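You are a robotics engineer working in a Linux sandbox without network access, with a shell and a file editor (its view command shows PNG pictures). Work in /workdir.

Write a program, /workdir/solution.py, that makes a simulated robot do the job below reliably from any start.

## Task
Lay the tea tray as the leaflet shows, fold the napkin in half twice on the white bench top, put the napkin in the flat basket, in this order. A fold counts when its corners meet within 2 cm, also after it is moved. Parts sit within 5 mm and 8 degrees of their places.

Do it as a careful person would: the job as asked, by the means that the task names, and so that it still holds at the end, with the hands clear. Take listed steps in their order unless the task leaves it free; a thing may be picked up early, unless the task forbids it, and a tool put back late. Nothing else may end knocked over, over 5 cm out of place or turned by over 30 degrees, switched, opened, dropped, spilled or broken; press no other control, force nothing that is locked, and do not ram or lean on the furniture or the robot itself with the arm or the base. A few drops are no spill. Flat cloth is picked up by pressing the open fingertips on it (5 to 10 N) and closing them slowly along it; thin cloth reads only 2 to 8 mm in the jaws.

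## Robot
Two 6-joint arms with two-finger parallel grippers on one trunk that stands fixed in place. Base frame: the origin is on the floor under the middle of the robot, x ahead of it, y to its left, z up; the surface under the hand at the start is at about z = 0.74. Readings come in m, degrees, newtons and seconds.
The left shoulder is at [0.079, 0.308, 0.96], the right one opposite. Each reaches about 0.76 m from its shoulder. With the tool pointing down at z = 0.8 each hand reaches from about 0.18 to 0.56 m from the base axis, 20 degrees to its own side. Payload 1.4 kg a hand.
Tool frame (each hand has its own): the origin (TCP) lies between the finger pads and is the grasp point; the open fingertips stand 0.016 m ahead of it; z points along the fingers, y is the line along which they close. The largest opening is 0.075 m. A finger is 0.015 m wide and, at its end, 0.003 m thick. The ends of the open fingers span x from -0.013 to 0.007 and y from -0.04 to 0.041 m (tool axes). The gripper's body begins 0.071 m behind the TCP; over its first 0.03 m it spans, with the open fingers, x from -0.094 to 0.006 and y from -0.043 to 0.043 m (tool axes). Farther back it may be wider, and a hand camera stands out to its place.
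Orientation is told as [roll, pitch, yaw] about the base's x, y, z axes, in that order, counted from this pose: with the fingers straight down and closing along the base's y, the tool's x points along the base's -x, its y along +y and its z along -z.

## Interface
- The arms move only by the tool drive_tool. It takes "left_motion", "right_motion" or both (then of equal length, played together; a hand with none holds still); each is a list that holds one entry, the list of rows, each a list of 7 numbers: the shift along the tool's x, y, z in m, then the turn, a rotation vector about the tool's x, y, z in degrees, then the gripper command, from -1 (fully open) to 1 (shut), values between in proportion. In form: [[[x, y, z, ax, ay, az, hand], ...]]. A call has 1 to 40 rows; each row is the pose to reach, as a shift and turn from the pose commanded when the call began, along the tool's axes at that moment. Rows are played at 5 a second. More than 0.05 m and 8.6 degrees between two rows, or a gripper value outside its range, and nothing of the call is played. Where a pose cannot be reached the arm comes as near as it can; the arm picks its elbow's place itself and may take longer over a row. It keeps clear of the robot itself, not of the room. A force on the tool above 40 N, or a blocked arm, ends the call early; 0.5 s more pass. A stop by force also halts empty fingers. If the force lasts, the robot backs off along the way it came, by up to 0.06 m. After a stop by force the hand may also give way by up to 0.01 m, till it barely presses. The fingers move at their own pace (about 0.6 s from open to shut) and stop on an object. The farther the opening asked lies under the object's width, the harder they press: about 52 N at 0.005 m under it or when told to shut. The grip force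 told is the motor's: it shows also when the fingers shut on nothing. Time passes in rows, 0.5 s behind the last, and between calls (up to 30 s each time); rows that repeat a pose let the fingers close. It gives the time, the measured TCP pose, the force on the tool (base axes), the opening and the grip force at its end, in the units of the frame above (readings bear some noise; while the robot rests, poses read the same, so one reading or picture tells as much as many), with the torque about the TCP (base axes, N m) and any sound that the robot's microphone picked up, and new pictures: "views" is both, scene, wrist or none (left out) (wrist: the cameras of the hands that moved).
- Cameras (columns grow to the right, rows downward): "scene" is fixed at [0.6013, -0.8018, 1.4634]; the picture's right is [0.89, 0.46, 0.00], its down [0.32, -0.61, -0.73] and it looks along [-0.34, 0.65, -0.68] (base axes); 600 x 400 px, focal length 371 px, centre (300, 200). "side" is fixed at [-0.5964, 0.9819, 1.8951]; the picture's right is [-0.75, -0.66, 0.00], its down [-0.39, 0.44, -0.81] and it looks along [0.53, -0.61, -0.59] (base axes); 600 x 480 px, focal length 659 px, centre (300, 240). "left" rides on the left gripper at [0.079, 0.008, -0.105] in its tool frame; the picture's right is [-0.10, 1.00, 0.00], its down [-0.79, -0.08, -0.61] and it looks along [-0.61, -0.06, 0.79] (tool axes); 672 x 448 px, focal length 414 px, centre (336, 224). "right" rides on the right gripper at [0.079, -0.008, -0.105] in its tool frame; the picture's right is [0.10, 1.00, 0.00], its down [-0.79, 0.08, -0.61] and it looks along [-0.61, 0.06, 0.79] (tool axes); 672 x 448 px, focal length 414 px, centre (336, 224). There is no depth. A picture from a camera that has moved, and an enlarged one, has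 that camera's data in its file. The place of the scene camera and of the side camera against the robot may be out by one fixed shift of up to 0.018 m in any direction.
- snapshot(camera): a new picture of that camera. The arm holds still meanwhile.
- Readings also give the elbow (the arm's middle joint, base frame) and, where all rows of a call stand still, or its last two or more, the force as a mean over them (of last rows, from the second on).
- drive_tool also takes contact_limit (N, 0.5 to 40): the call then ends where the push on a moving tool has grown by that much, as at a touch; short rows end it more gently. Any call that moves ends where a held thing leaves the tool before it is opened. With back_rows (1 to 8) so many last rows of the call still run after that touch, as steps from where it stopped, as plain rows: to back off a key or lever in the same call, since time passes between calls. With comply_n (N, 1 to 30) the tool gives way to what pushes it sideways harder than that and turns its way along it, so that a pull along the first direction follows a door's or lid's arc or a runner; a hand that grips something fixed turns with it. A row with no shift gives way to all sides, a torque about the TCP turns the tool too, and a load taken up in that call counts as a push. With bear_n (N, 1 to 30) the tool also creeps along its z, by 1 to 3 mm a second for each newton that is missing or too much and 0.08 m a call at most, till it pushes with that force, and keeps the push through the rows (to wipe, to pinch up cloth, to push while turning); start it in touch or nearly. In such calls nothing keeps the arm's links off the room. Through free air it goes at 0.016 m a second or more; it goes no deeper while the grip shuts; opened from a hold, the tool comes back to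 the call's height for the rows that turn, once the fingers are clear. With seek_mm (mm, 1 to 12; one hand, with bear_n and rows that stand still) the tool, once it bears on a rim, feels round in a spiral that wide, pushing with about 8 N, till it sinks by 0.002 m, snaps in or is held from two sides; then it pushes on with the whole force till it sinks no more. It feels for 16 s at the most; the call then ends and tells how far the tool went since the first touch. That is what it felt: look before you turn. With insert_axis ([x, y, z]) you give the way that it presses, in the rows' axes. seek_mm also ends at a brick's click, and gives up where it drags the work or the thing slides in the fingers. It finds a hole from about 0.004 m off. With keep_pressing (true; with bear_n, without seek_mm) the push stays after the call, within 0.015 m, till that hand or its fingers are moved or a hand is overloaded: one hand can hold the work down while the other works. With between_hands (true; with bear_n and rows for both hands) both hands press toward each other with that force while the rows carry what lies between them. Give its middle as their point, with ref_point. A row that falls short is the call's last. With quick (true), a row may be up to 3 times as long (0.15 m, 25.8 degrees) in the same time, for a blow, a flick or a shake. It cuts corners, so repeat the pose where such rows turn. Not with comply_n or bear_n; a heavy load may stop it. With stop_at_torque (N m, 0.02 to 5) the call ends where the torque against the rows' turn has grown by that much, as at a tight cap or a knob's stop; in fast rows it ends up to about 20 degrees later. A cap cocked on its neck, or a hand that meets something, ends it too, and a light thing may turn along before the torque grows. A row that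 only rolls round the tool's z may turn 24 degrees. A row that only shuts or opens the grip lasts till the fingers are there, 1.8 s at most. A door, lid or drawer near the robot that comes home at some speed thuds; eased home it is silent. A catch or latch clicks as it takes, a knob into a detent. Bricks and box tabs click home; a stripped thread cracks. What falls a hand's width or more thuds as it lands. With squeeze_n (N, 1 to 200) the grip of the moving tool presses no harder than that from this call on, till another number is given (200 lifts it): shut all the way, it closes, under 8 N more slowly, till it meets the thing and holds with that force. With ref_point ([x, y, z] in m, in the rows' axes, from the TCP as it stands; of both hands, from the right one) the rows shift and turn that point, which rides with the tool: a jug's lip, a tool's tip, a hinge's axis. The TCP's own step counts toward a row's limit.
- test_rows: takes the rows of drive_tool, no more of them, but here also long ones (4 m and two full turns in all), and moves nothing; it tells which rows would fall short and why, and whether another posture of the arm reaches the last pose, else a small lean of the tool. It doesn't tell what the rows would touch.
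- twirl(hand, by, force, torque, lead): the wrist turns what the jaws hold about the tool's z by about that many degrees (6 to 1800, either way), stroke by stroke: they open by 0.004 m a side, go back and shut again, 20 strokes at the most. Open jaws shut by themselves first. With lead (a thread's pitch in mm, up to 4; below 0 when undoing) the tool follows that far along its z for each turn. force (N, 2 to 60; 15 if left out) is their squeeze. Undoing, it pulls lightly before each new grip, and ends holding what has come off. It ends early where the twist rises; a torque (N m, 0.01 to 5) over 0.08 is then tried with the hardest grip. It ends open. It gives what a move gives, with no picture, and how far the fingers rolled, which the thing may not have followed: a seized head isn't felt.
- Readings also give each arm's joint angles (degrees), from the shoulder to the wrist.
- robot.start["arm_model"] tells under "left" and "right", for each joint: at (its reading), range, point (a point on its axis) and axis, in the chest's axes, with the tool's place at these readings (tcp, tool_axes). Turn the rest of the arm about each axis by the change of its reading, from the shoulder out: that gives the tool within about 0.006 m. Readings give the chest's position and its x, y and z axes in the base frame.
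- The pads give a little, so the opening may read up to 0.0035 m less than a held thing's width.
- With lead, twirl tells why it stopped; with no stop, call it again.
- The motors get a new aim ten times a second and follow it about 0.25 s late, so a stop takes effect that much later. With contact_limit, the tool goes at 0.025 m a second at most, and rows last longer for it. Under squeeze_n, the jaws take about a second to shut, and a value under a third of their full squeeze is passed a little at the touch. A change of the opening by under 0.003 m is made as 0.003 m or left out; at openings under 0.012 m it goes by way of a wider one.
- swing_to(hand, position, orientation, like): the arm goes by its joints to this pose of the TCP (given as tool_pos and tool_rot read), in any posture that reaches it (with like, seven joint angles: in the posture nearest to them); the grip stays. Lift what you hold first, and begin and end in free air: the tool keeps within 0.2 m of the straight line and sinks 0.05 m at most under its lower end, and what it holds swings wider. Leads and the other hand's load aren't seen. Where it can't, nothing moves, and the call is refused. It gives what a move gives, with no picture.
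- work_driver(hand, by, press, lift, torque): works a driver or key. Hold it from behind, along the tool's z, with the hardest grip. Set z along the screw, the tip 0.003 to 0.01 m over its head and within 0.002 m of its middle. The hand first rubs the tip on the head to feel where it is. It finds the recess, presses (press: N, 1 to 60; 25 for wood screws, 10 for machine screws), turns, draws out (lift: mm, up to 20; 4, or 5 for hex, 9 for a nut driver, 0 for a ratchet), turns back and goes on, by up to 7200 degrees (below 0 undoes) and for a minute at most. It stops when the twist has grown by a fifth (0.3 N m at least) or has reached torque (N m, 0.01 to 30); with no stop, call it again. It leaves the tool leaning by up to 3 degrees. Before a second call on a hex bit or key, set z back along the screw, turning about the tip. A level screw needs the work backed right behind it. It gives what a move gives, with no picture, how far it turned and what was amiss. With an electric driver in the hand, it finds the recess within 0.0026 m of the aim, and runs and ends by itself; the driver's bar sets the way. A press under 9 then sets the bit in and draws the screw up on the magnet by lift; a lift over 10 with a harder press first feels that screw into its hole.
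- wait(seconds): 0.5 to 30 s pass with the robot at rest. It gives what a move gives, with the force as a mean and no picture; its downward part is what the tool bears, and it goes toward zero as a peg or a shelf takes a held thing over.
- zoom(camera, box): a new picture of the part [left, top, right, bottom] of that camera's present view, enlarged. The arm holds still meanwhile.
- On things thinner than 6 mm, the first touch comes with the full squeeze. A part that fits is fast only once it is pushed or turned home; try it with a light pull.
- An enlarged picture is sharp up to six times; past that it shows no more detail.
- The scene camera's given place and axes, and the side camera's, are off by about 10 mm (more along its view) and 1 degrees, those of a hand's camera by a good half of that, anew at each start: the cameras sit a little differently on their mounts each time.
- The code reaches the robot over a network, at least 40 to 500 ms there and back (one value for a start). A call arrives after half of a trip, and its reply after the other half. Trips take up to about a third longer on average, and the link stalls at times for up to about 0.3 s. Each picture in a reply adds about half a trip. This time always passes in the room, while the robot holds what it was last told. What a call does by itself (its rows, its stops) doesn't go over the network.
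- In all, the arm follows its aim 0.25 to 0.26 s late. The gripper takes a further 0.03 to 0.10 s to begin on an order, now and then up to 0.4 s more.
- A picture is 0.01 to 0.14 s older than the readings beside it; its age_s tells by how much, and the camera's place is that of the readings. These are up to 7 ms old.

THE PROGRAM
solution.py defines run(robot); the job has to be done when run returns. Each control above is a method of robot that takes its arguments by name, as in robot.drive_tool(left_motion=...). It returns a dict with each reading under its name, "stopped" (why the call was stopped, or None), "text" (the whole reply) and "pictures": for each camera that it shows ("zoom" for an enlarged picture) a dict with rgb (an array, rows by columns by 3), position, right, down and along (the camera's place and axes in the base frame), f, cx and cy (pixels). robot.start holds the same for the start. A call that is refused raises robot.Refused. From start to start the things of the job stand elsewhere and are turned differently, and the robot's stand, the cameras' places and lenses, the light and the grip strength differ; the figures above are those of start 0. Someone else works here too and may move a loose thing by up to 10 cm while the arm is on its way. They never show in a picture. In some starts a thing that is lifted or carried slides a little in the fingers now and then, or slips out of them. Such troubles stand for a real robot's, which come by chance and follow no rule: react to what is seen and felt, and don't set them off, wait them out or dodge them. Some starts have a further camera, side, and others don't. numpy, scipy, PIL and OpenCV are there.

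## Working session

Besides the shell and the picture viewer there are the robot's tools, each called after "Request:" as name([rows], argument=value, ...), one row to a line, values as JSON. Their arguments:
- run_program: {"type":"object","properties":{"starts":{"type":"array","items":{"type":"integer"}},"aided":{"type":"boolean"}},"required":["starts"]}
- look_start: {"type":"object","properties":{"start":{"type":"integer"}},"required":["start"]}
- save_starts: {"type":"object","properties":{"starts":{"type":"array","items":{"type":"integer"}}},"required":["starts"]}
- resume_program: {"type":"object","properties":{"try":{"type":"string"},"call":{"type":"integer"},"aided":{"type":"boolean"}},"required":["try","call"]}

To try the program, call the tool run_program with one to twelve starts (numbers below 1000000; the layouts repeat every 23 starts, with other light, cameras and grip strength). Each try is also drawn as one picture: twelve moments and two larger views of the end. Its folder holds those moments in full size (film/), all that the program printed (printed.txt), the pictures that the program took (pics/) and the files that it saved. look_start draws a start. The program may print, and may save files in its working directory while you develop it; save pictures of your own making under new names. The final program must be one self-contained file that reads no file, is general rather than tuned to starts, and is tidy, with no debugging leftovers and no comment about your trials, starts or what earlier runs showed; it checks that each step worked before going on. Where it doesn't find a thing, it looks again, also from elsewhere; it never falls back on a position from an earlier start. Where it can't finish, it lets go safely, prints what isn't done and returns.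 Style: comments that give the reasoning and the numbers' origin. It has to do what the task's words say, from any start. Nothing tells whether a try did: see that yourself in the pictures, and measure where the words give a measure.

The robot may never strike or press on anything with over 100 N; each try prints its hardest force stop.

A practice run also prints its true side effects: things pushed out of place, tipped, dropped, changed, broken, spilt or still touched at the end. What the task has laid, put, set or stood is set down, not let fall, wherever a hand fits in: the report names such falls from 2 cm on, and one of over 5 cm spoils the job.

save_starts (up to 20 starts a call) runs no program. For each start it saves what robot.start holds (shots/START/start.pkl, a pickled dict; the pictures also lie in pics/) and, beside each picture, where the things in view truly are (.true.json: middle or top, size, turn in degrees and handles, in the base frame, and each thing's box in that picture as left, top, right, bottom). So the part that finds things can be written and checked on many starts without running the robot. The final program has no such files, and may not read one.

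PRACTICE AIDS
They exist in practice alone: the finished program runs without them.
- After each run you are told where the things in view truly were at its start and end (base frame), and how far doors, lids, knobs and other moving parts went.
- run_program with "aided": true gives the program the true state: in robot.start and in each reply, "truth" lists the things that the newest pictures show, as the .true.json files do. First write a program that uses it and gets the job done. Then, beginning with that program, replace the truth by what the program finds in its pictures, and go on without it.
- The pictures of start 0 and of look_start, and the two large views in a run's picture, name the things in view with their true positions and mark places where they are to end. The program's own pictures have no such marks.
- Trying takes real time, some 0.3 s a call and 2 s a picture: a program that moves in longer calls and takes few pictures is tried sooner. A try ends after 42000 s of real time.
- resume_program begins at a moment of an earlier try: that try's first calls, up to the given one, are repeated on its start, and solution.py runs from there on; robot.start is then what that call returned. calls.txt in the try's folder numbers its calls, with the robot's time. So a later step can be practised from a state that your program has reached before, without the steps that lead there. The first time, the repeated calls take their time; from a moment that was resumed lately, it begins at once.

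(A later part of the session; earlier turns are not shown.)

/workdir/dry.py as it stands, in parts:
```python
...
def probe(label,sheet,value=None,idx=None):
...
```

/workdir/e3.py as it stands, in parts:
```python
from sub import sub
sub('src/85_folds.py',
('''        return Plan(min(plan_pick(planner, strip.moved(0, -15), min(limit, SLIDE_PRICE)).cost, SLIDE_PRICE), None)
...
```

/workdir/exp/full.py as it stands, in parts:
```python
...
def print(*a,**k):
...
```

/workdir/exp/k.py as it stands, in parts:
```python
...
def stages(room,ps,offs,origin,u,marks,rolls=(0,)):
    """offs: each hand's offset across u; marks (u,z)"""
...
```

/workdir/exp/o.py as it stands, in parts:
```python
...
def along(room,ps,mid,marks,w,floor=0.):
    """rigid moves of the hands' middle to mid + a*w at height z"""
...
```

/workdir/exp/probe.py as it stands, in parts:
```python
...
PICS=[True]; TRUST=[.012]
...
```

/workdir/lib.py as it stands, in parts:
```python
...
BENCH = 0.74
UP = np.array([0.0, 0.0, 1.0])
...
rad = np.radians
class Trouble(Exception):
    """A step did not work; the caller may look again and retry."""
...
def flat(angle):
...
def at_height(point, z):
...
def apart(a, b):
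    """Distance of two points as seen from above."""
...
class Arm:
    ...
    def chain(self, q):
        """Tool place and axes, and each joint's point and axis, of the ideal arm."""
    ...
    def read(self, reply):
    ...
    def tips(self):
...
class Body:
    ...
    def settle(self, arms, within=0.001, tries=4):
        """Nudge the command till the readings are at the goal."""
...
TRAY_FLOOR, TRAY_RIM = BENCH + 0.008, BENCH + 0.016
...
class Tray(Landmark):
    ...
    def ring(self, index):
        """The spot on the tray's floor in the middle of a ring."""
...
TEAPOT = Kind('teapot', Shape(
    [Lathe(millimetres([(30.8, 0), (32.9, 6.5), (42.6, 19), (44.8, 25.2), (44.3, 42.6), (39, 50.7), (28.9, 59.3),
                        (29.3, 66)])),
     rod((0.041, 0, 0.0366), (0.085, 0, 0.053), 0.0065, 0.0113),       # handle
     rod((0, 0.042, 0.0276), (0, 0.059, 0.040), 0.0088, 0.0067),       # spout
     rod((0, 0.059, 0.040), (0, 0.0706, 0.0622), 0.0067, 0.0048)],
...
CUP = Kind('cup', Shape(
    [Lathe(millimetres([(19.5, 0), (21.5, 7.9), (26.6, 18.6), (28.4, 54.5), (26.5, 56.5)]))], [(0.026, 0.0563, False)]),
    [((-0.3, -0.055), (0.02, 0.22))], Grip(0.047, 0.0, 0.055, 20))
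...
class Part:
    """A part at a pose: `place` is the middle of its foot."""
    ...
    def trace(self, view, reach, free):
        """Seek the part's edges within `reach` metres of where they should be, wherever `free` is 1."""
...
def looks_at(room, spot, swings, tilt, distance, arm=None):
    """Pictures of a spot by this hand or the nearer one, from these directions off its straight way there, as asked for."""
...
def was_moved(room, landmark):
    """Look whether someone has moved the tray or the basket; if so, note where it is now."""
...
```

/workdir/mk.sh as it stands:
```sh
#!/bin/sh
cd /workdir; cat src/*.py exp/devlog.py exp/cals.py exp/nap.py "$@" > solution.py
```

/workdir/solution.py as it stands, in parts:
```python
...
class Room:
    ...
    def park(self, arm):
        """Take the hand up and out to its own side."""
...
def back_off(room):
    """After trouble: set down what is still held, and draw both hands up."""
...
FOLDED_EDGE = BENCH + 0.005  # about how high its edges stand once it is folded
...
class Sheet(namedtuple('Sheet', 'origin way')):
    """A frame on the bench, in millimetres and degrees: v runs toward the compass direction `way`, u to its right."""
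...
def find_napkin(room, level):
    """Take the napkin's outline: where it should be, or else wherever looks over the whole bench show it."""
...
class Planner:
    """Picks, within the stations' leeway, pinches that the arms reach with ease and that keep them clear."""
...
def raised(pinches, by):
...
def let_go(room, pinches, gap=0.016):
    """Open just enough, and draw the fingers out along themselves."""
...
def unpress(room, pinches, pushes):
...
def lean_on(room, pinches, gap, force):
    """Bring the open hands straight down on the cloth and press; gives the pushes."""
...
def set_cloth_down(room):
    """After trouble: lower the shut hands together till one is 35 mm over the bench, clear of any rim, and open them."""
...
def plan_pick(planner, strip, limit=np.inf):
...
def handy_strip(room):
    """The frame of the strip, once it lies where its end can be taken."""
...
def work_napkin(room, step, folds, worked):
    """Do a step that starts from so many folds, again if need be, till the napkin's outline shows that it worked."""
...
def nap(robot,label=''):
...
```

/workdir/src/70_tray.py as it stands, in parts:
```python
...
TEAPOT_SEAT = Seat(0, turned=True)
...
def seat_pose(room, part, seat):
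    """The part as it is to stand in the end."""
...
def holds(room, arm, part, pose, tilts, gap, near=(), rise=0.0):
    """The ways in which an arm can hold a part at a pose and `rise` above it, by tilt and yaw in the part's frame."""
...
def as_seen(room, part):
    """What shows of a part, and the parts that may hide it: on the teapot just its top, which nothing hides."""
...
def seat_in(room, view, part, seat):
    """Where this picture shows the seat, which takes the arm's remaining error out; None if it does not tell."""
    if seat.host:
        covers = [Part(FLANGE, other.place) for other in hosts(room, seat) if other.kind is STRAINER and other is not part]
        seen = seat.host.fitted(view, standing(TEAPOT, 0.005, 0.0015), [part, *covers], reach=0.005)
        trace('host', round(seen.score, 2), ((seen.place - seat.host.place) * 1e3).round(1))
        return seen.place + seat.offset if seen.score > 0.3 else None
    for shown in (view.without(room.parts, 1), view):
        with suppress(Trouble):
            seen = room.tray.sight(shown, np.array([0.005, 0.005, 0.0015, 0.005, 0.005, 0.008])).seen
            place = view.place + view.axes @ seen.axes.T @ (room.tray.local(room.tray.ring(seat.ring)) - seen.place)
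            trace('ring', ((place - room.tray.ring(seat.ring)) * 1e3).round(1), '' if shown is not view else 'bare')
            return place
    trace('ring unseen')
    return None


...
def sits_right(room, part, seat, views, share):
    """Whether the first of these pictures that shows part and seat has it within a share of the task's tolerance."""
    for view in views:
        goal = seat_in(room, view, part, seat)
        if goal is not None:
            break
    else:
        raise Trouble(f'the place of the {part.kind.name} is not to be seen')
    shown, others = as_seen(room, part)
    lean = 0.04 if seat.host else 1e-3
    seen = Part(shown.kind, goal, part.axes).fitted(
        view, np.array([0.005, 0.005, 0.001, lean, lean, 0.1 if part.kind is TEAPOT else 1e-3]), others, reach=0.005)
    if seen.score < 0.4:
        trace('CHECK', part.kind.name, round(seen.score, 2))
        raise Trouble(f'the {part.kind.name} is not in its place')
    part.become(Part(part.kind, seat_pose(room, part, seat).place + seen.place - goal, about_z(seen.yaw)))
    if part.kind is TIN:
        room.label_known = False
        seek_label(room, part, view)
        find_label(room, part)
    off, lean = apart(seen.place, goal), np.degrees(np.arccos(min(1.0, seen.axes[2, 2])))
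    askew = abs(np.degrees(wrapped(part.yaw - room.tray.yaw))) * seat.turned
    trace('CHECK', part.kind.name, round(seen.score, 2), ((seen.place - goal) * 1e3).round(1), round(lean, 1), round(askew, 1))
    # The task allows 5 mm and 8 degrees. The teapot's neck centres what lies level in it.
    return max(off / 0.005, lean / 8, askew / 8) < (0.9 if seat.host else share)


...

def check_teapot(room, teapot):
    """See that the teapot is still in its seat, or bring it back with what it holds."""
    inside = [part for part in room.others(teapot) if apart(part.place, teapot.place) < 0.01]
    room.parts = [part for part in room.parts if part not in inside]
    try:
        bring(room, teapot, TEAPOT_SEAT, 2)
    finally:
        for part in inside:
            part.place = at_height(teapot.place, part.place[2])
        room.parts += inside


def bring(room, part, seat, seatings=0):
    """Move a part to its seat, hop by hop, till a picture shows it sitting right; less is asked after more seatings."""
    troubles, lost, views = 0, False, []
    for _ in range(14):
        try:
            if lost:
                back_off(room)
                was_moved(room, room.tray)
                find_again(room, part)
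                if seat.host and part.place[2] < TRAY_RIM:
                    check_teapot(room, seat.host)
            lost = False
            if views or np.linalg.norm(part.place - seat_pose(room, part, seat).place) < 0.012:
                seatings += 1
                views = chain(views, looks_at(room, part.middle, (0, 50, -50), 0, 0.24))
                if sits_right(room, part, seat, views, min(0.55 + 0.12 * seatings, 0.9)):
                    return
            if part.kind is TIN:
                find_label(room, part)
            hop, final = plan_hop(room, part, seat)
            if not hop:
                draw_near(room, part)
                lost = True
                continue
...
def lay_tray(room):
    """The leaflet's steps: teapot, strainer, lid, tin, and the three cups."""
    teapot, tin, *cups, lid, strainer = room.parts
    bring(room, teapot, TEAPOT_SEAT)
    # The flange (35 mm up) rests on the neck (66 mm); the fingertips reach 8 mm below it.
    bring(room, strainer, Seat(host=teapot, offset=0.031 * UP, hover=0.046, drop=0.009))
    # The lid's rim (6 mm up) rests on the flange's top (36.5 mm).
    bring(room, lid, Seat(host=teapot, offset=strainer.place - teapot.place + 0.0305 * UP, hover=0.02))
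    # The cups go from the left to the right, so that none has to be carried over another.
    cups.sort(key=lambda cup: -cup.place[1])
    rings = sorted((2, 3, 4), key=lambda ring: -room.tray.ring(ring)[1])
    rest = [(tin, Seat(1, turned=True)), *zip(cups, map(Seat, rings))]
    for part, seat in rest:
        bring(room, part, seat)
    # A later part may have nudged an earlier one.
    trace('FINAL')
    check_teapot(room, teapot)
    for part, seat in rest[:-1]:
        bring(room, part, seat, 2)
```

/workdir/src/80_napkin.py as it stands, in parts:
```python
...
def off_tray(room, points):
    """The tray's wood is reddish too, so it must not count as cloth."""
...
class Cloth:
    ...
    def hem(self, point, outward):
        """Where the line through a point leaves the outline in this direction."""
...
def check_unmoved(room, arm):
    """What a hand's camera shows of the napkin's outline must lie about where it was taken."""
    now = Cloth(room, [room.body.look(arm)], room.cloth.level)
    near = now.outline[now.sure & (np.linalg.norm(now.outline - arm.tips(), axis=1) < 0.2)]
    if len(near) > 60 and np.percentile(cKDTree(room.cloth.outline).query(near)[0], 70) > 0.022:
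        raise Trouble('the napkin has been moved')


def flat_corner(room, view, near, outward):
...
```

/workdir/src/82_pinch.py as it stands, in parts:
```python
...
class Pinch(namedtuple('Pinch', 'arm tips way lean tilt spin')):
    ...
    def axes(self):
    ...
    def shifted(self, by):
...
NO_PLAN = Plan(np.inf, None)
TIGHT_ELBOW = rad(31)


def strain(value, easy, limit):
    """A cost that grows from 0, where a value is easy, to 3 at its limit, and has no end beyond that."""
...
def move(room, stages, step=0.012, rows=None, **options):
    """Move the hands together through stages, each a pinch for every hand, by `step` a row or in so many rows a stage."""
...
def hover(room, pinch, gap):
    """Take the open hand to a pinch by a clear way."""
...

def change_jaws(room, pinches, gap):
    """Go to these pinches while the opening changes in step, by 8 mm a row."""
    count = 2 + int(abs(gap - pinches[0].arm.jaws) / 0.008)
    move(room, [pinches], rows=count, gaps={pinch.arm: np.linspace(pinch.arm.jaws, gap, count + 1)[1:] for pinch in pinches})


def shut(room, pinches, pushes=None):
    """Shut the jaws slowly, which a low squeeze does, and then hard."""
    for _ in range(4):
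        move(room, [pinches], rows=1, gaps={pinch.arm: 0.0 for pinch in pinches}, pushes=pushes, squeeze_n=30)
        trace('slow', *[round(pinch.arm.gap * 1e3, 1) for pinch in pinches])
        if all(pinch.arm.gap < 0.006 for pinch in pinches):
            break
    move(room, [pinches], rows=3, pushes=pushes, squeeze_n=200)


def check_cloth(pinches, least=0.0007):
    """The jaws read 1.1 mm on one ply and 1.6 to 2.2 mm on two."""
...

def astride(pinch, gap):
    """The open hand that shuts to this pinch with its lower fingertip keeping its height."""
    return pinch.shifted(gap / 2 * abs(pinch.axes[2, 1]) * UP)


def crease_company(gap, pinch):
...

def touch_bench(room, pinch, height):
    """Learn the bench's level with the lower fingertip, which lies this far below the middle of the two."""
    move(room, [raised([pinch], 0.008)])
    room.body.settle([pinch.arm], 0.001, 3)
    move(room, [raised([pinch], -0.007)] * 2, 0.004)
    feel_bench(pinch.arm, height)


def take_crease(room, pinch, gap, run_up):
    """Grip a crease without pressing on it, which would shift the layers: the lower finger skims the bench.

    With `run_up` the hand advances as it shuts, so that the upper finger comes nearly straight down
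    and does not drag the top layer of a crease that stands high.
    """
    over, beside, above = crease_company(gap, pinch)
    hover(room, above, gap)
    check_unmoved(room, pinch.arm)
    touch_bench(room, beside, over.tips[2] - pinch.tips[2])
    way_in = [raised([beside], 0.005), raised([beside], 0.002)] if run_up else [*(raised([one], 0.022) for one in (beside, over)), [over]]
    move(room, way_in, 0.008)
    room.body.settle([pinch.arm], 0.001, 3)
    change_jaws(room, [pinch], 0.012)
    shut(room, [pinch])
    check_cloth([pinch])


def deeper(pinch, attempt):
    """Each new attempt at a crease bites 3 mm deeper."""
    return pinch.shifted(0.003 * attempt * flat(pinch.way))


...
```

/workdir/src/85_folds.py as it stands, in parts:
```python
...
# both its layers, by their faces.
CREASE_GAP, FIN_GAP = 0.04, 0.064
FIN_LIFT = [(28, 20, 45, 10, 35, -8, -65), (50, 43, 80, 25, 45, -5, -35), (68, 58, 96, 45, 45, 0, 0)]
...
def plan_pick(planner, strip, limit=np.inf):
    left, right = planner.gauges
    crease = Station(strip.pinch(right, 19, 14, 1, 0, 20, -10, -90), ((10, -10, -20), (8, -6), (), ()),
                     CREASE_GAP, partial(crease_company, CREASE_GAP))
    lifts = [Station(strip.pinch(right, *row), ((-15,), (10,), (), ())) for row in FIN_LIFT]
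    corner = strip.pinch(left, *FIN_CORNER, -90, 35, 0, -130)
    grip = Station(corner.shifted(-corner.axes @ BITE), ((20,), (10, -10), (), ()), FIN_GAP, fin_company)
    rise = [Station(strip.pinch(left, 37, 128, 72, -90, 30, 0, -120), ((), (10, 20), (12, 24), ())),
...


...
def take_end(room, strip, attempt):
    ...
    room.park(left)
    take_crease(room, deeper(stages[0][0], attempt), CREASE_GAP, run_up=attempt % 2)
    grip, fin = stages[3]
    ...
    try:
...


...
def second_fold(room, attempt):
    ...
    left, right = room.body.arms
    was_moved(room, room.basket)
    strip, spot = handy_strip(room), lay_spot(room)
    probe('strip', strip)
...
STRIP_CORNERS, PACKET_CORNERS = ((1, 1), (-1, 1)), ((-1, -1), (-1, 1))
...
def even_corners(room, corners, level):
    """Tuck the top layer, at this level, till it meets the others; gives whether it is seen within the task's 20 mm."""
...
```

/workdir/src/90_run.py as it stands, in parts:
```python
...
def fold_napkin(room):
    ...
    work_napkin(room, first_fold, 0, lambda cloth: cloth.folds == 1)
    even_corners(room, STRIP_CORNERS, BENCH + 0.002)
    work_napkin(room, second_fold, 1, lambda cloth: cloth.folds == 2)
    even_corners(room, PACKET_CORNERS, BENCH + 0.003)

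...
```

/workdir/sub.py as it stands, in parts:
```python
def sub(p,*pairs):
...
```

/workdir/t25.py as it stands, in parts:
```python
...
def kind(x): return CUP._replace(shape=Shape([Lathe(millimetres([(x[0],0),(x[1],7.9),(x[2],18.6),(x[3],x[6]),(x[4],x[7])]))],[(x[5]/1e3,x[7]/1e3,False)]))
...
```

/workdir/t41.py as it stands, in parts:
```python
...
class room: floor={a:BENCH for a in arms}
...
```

```bash
cd /workdir; cat > /tmp/e1.py <<'E'
from sub import sub
sub('src/70_tray.py',
("""            trace('ring', ((place - room.tray.ring(seat.ring)) * 1e3).round(1), '' if shown is not view else 'bare')
            return place
""","""            trace('ring', ((place - room.tray.ring(seat.ring)) * 1e3).round(1), '' if shown is not view else 'bare')
            # Parts that hide the rings can mislead the fit; it then misses the known height too.
            if abs(place[2] - TRAY_FLOOR) < 0.008:
                return place
"""),
("""    for view in views:
        goal = seat_in(room, view, part, seat)
        if goal is not None:
            break
    else:
        raise Trouble(f'the place of the {part.kind.name} is not to be seen')
    shown, others = as_seen(room, part)
    lean = 0.04 if seat.host else 1e-3
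    seen = Part(shown.kind, goal, part.axes).fitted(
        view, np.array([0.005, 0.005, 0.001, lean, lean, 0.1 if part.kind is TEAPOT else 1e-3]), others, reach=0.005)
    if seen.score < 0.4:
""","""    view = goal = None
    for view in views:
        goal = seat_in(room, view, part, seat)
        if goal is not None:
            break
    if goal is None:
        if not view or sum(not off_tray(room, other.place) for other in room.parts) < 5:
            raise Trouble(f'the place of the {part.kind.name} is not to be seen')
        # A full tray hides its rings. Then the arm's own error, up to 7 mm, comes on top of the tolerance.
        goal, share = seat_pose(room, part, seat).place, share + 1.4
    shown, others = as_seen(room, part)

    def fitted(lean):
        leeway = np.array([0.005, 0.005, 0.001, lean, lean, 0.1 if part.kind is TEAPOT else 1e-3])
        return Part(shown.kind, goal, part.axes).fitted(view, leeway, others, reach=0.005)
    seen = fitted(0.04 if seat.host else 1e-3)
    if seen.score < 0.4:
"""),
("""    off, lean = apart(seen.place, goal), np.degrees(np.arccos(min(1.0, seen.axes[2, 2])))
""","""    # A cup leans by about 9 degrees where its narrow foot has come down on the ring; the fit tells two thirds of that.
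    leaning, scale = (fitted(0.1), 1.5) if part.kind is CUP else (seen, 1.0)
    off, lean = apart(seen.place, goal), scale * np.degrees(np.arccos(min(1.0, leaning.axes[2, 2])))
"""),
("""def check_teapot(room, teapot):
    \"\"\"See that the teapot is still in its seat, or bring it back with what it holds.\"\"\"
    inside = [part for part in room.others(teapot) if apart(part.place, teapot.place) < 0.01]
    room.parts = [part for part in room.parts if part not in inside]
    try:
        bring(room, teapot, TEAPOT_SEAT, 2)
    finally:
        for part in inside:
            part.place = at_height(teapot.place, part.place[2])
        room.parts += inside
""","""def close_looks(room, part):
    return looks_at(room, part.middle, (0, 50, -50), 0, 0.24)


def check_seat(room, part, seat, share):
    \"\"\"See that a part is still in its seat, or bring it back with what it holds.\"\"\"
    inside = [other for other in room.others(part) if apart(other.place, part.place) < 0.01]
    room.parts = [other for other in room.parts if other not in inside]
    try:
        with suppress(Trouble):
            if sits_right(room, part, seat, close_looks(room, part), share):
                return
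        bring(room, part, seat, 2)
    finally:
        for other in inside:
            other.place = at_height(part.place, other.place[2])
        room.parts += inside
"""),
("check_teapot(room, seat.host)","check_seat(room, seat.host, TEAPOT_SEAT, 1.0)"),
("""                views = chain(views, looks_at(room, part.middle, (0, 50, -50), 0, 0.24))
                if sits_right(room, part, seat, views, min""","""                if sits_right(room, part, seat, chain(views, close_looks(room, part)), min"""),
("""    # A later part may have nudged an earlier one.
    trace('FINAL')
    check_teapot(room, teapot)
    for part, seat in rest[:-1]:
        bring(room, part, seat, 2)
""","""    # A later part may have nudged an earlier one. On the full tray the pictures are some 2 mm less sure,
    # and 5 mm at the teapot, whose rim the lid covers.
    trace('FINAL')
    check_seat(room, teapot, TEAPOT_SEAT, 2.0)
    for part, seat in rest[:-1]:
        check_seat(room, part, seat, 1.3)
"""))
sub('src/80_napkin.py',
("""must lie about where it was taken.\"\"\"""","""must lie about where it was taken; gives that part of it.\"\"\""""),
("""        raise Trouble('the napkin has been moved')
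""","""        raise Trouble('the napkin has been moved')
    return now
"""))
sub('src/82_pinch.py',
("""def change_jaws(room, pinches, gap):""","""def change_jaws(room, pinches, gap, pushes=None):"""),
("""    move(room, [pinches], rows=count, gaps={pinch.arm: np.linspace(pinch.arm.jaws, gap, count + 1)[1:] for pinch in pinches})
""","""    gaps = {pinch.arm: np.linspace(pinch.arm.jaws, gap, count + 1)[1:] for pinch in pinches}
    move(room, [pinches], rows=count, gaps=gaps, pushes=pushes)
"""),
("""    \"\"\"Shut the jaws slowly, which a low squeeze does, and then hard.\"\"\"
    for _ in range(4):""","""    \"\"\"Shut the jaws slowly, which a low squeeze does, and then hard; gives whether the low one got them shut.\"\"\"
    for _ in range(4):"""),
("""        if all(pinch.arm.gap < 0.006 for pinch in pinches):
            break
    move(room, [pinches], rows=3, pushes=pushes, squeeze_n=200)
""","""        easily = all(pinch.arm.gap < 0.006 for pinch in pinches)
        if easily:
            break
    move(room, [pinches], rows=3, pushes=pushes, squeeze_n=200)
    return easily
"""))
s=open('src/82_pinch.py').read()
a=s.index('def astride('); b=s.index('def touch_bench'); c=s.index('def take_crease'); d=s.index('def deeper')
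s=s[:a]+'''def crease_company(pinch):
    """The open hand that shuts to this pinch with its lower fingertip keeping its height, and that hand above the bench."""
    astride = pinch.shifted(CREASE_GAP / 2 * abs(pinch.axes[2, 1]) * UP)
    return [astride, astride.shifted(0.04 * UP - 0.01 * flat(pinch.way))]


'''+s[b:c]+'''def take_crease(room, pinch, inward, push):
    """Grip a crease 9 mm inside its edge. The lower finger slides under it, kept on the bench by a light push.

    The upper one comes down on the cloth only at the last, since it would drag the top layer along.
    """
    hover(room, crease_company(pinch)[1], CREASE_GAP)
    edge = check_unmoved(room, pinch.arm).hem(pinch.tips, -inward)
    trace('edge', round((edge - pinch.tips) @ inward * 1e3))
    pinch = pinch.shifted(np.clip((edge - pinch.tips) @ inward + 0.009, -0.01, 0.006) * inward)
    astride = crease_company(pinch)[0]
    touch_bench(room, astride, astride.tips[2] - pinch.tips[2])
    move(room, [[astride]], rows=3)
    room.body.settle([pinch.arm], 0.001, 3)
    change_jaws(room, [pinch], 0.012, {pinch.arm: push})
    if not shut(room, [pinch], {pinch.arm: push}):
        change_jaws(room, [astride], CREASE_GAP)
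        raise Trouble('the crease has bunched up in the jaws')
    check_cloth([pinch])


'''+s[d:]
s=s.replace("TIGHT_ELBOW = rad(31)\n","TIGHT_ELBOW = rad(31)\n# With this opening the lower fingertip comes down a good centimetre clear of a crease, and the upper one 20 mm above it.\nCREASE_GAP = 0.058\n")
open('src/82_pinch.py','w').write(s)
sub('src/85_folds.py',
("CREASE_GAP, FIN_GAP = 0.04, 0.064","FIN_GAP = 0.064"),
("""((10, -10, -20), (8, -6), (), ()),
                     CREASE_GAP, partial(crease_company, CREASE_GAP))""","""((10, -10, -20), (8, -6), (), ()), CREASE_GAP, crease_company)"""),
("take_crease(room, deeper(stages[0][0], attempt), CREASE_GAP, run_up=attempt % 2)","take_crease(room, stages[0][0], strip.v, 2 + 2 * attempt)"),
("""    was_moved(room, room.basket)
    strip, spot =""","""    even_corners(room, STRIP_CORNERS, BENCH + 0.002)
    was_moved(room, room.basket)
    strip, spot ="""))
sub('src/90_run.py',("    even_corners(room, STRIP_CORNERS, BENCH + 0.002)\n",""))
E
python3 /tmp/e1.py; grep -n "astride\|deeper" src/*.py; cat dr.sh; cat chk.py | head -40; python3 - <<'E'
import re
s=open('/workdir/exp/cals.py').read(); print(len(s)); print(re.findall(r"'(\d+)': ?\{",s))
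E
ls *.py | grep -v "^t[0-9]"
```

```text
src/82_pinch.py:233:    astride = pinch.shifted(CREASE_GAP / 2 * abs(pinch.axes[2, 1]) * UP)
src/82_pinch.py:234:    return [astride, astride.shifted(0.04 * UP - 0.01 * flat(pinch.way))]
src/82_pinch.py:254:    astride = crease_company(pinch)[0]
src/82_pinch.py:255:    touch_bench(room, astride, astride.tips[2] - pinch.tips[2])
src/82_pinch.py:256:    move(room, [[astride]], rows=3)
src/82_pinch.py:260:        change_jaws(room, [astride], CREASE_GAP)
src/82_pinch.py:265:def deeper(pinch, attempt):
src/82_pinch.py:266:    """Each new attempt at a crease bites 3 mm deeper."""
src/85_folds.py:376:        bite = deeper(grip, attempt)
src/85_folds.py:400:    take_packet(room, pin, deeper(grip, attempt))
#!/bin/bash
(timeout ${T:-400} python3 dry.py $1 > /tmp/d1 2>&1 &  timeout ${T:-400} python3 dry.py $2 > /tmp/d2 2>&1; wait); cat /tmp/d1 /tmp/d2 | cut -c1-330
# undefined / unused names in a file
import ast,sys,builtins,symtable
src=open(sys.argv[1]).read(); top=symtable.symtable(src,'x','exec'); defined={s.get_name() for s in top.get_symbols() if s.is_assigned() or s.is_imported() or s.is_namespace()}
used=set()
def walk(t):
    for s in t.get_symbols():
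        if s.is_referenced() and (s.is_global() or t is top): used.add(s.get_name())
        if t.get_type()=='function' and s.is_local() and not s.is_referenced() and not s.is_parameter() and s.get_name()!='_' and not any(s.get_name() in [x.get_name() for x in c.get_symbols()] for c in t.get_children()): print('unused local',t.get_name(),s.get_name())
        if t.get_type()=='function' and s.is_parameter() and not s.is_referenced() and s.get_name() not in('self','cls','.0') and not any(s.get_name() in [x.get_name() for x in c.get_symbols()] for c in t.get_children()): print('unused param',t.get_name(),s.get_name())
    for c in t.get_children(): walk(c)
walk(top)
print('undefined',sorted(used-defined-set(dir(builtins)))); print('unused',sorted(defined-used))
attrs={n.attr for n in ast.walk(ast.parse(src)) if isinstance(n,ast.Attribute) and isinstance(n.ctx,ast.Load)}
print('unused methods',[f.name for c in ast.walk(ast.parse(src)) if isinstance(c,ast.ClassDef) for f in c.body if isinstance(f,ast.FunctionDef) and f.name not in attrs and f.name[0]!='_'])
17049
['100', '101', '102', '103', '104', '106', '107', '108', '109', '111', '112', '0', '2', '6', '18', '21', '11', '14', '15', '19', '20', '8', '230', '232', '235', '236', '239', '242', '244', '245', '247', '248', '250', '251', '207', '209', '210', '211', '212', '225']
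cal1.py
cal2.py
cal3.py
cal4.py
chk.py
crop.py
dev_util.py
dry.py
e1.py
e2.py
e3.py
fake.py
fing.py
fr.py
lay.py
lib.py
off.py
rp.py
seq.py
sh.py
show.py
shp.py
shpfit.py
shut.py
solution.py
stops.py
sub.py
sv.py
vw.py
```

```bash
cd /workdir; cat > exp/zl.py <<'E'
@guarded
def run(robot,room,n):
    PICS[0]=False; TRUST[0]=1e9
    room.napkin=Sheet(at_height(nap(robot).mean(0),BENCH),0.)
    globals()['was_moved']=lambda room,thing:False
    find_napkin(room, BENCH + 0.001)
    work_napkin(room, first_fold, 0, lambda cloth: cloth.folds == 1)
    left,right=room.body.arms
    for k in range(3):
        try:
            strip=handy_strip(room); probe('strip',strip)
            stages=plan_pick(Planner(room),strip).stages; room.park(left)
            if k==2:
                p=stages[0][0].shifted(-0.006*strip.v); pu=lean_on(room,[p],0.0,8); unpress(room,[p],pu); move(room,[raised([p],.05)],.008); probe('flattened',strip)
            take_crease(room,stages[0][0],strip.v,2+2*(k==2))
            move(room,stages[1:3]+[[stages[3][1]]]); room.body.settle([right],0.002,2); probe('fin',strip)
            if k==2: break
            move(room,[stages[2],stages[1],raised(stages[0],0.006)],0.008); let_go(room,[right.pinch])
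        except Trouble as t:
            trace('TROUBLE',t); set_cloth_down(room)
        back_off(room)
        if k<2: find_napkin(room,FOLDED_EDGE)
E
./mk.sh exp/probe.py exp/zl.py; python3 chk.py solution.py | tail -3; cat dry.py | head -60; T=200 ./dr.sh 230 247 | grep -v CLASH | tail -40
```

```text
undefined []
unused ['PROBE', 'devs', 'io', 'run', 'sys', 'time']
unused methods ['extra']
# dry run with an ideal napkin: dry.py 100,101 [v]
exec(open('t44.py').read().split("S={}")[0]); S={}
def trace(*a):
    if verbose or a[0] in("SHEET","GAVE UP","no plan","no tuck","tilt","cost","EMPTY","travel","foot") or 'Traceback' in str(a[0]): print(*[np.round(x,2) if isinstance(x,(float,np.ndarray)) else x for x in a],end=' | ')
def rect(sheet,us,vs):
    c=G['Cloth'].__new__(G['Cloth']); t=np.linspace(0,1,300)[:,None]; P=[sheet.at(u,v) for u,v in((us[0],vs[0]),(us[1],vs[0]),(us[1],vs[1]),(us[0],vs[1]))]
    c.outline=np.vstack([a+t*(b-a) for a,b in zip(P,P[1:]+P[:1])]); c.middle=c.outline.mean(0); c.way=sheet.way; c.size=np.array([np.ptp(us),np.ptp(vs)])/1e3; c.sure=np.ones(len(c.outline),bool); return c
def find(room,level):
    next(G['looks_at'](room,room.napkin.origin,[0],0,.38)); room.cloth=find0(room); room.napkin=room.cloth.squared(room.napkin.way)
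def find0(room):
    if 'packet' in S: return rect(S['packet'],(0,152),(0,148))
    if 'strip' in S: return rect(S['strip'],(0,304),(0,148))
    C=G['nap'](G['LOG'][0]); return rect(G['Sheet'](C.mean(0),heading(C[3]-C[0])),(-152,152),(-152,152))
def probe(label,sheet,value=None,idx=None):
    if label in('laid','slid'): S['strip']=sheet
    if label=='in': S['packet']=G['Sheet'](sheet.origin,sheet.way-np.pi/2).moved(-76,-74)
    if label=='low' and 'packet' not in S: S['packet']=sheet.moved(0,-10)
    return value
G.update(Body=FB,was_moved=lambda *a:False,nap=lambda r,l='',f=G['nap']:(f(r) if 'packet' not in S else np.tile(G['basket_sheet'](G['ROOM'][0]).at(60,65),(4,1))),check_unmoved=lambda *a:np.zeros(3),picture=lambda *a:None,probe=probe,find_napkin=find,raised_corner=lambda room,views,near,out:near+np.random.randn(3)*.004,flat_corner=lambda room,view,near,out:(at_height(near+np.random.randn(3)*.008,BENCH),True),
  save_room=lambda r,room: print(' rows',room.body.n,'apart',round(room.body.worst,3),'%.0fs'%(time.time()-t0)))
def vc(room,signs,level):
    a,b=-signs[0]*room.napkin.u,-signs[1]*room.napkin.v; P=room.cloth.farthest(-a-b); list(G['looks_at'](room,P+.025*(a+b),(0,),-10,.3))
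    arm=min(room.body.arms,key=lambda arm:arm.bearing(P+.025*(a+b))[1]); k=(signs,round(level,4)); S[k]=S.get(k,0)+1
    return G['Corner'](arm,at_height(P,level),a,b),np.array([17.,3.])*(S[k]==1)
G['view_corner']=vc
G['Cloth'].__init__=lambda s,room,views,level:s.__dict__.update(find0(room).__dict__)
KEEP={k:list(G[k]) for k in('SECOND_LAY','FOLD_BACK')}
G['Room'].peer0=G['Room'].peer; G['Room'].peer=lambda s,a,spot,y,t,d: (s.peer0(a,spot,y,t,d) if d>.3 else print('peer'+a.side[0],bool(s.peer0(a,spot,y,t,d)) and round(np.degrees(np.arccos(-unit(spot-a.pose(a.goal)[0]-a.pose(a.goal)[1]@a.mount)[2]))),end=' '))
for n in (sys.argv[1].split(',')):
    class R: start=dict(load(int(n)%23),truth=truth(int(n)%23)); Refused=Exception; wait=lambda **k:dict(R.start,pictures={})
    for k in KEEP: G[k][:]=KEEP[k]
    G['trace']=trace; S.clear(); G['os'].getcwd=lambda:'start'+n; print(n,end=' '); t0=time.time(); G['run'](R); sys.stdout.flush()
230 SHEET [ 0.3  -0.03  0.74] 8 27.3 | Traceback (most recent call last):
  File "<string>", line 3100, in run
  File "<string>", line 3124, in run
  File "<string>", line 2452, in take_crease
AttributeError: 'numpy.ndarray' object has no attribute 'hem'
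 | CRASH
 rows 287 apart 0.042 14s
247 SHEET [ 0.3  -0.05  0.74] 16 20.7 | Traceback (most recent call last):
  File "<string>", line 3100, in run
  File "<string>", line 3124, in run
  File "<string>", line 2452, in take_crease
AttributeError: 'numpy.ndarray' object has no attribute 'hem'
 | CRASH
 rows 296 apart 0.041 11s
```

```bash
cd /workdir; sed -i 's/check_unmoved=lambda \*a:np.zeros(3)/check_unmoved=lambda room,a:find0(room)/' dry.py; T=200 ./dr.sh 230,210 247,211 | grep -v CLASH | tail -40
```

```text
230 SHEET [ 0.3  -0.03  0.74] 8 27.3 |  rows 669 apart 0.042 16s
 rows 673 apart 0.006 12s
247 SHEET [ 0.3  -0.05  0.74] 16 20.7 |  rows 682 apart 0.041 12s
211 SHEET [ 0.26 -0.02  0.74] 40 31.3 | SHEET [ 0.3  -0.01  0.74] 24 2.5 |  rows 816 apart 0.022 17s
```

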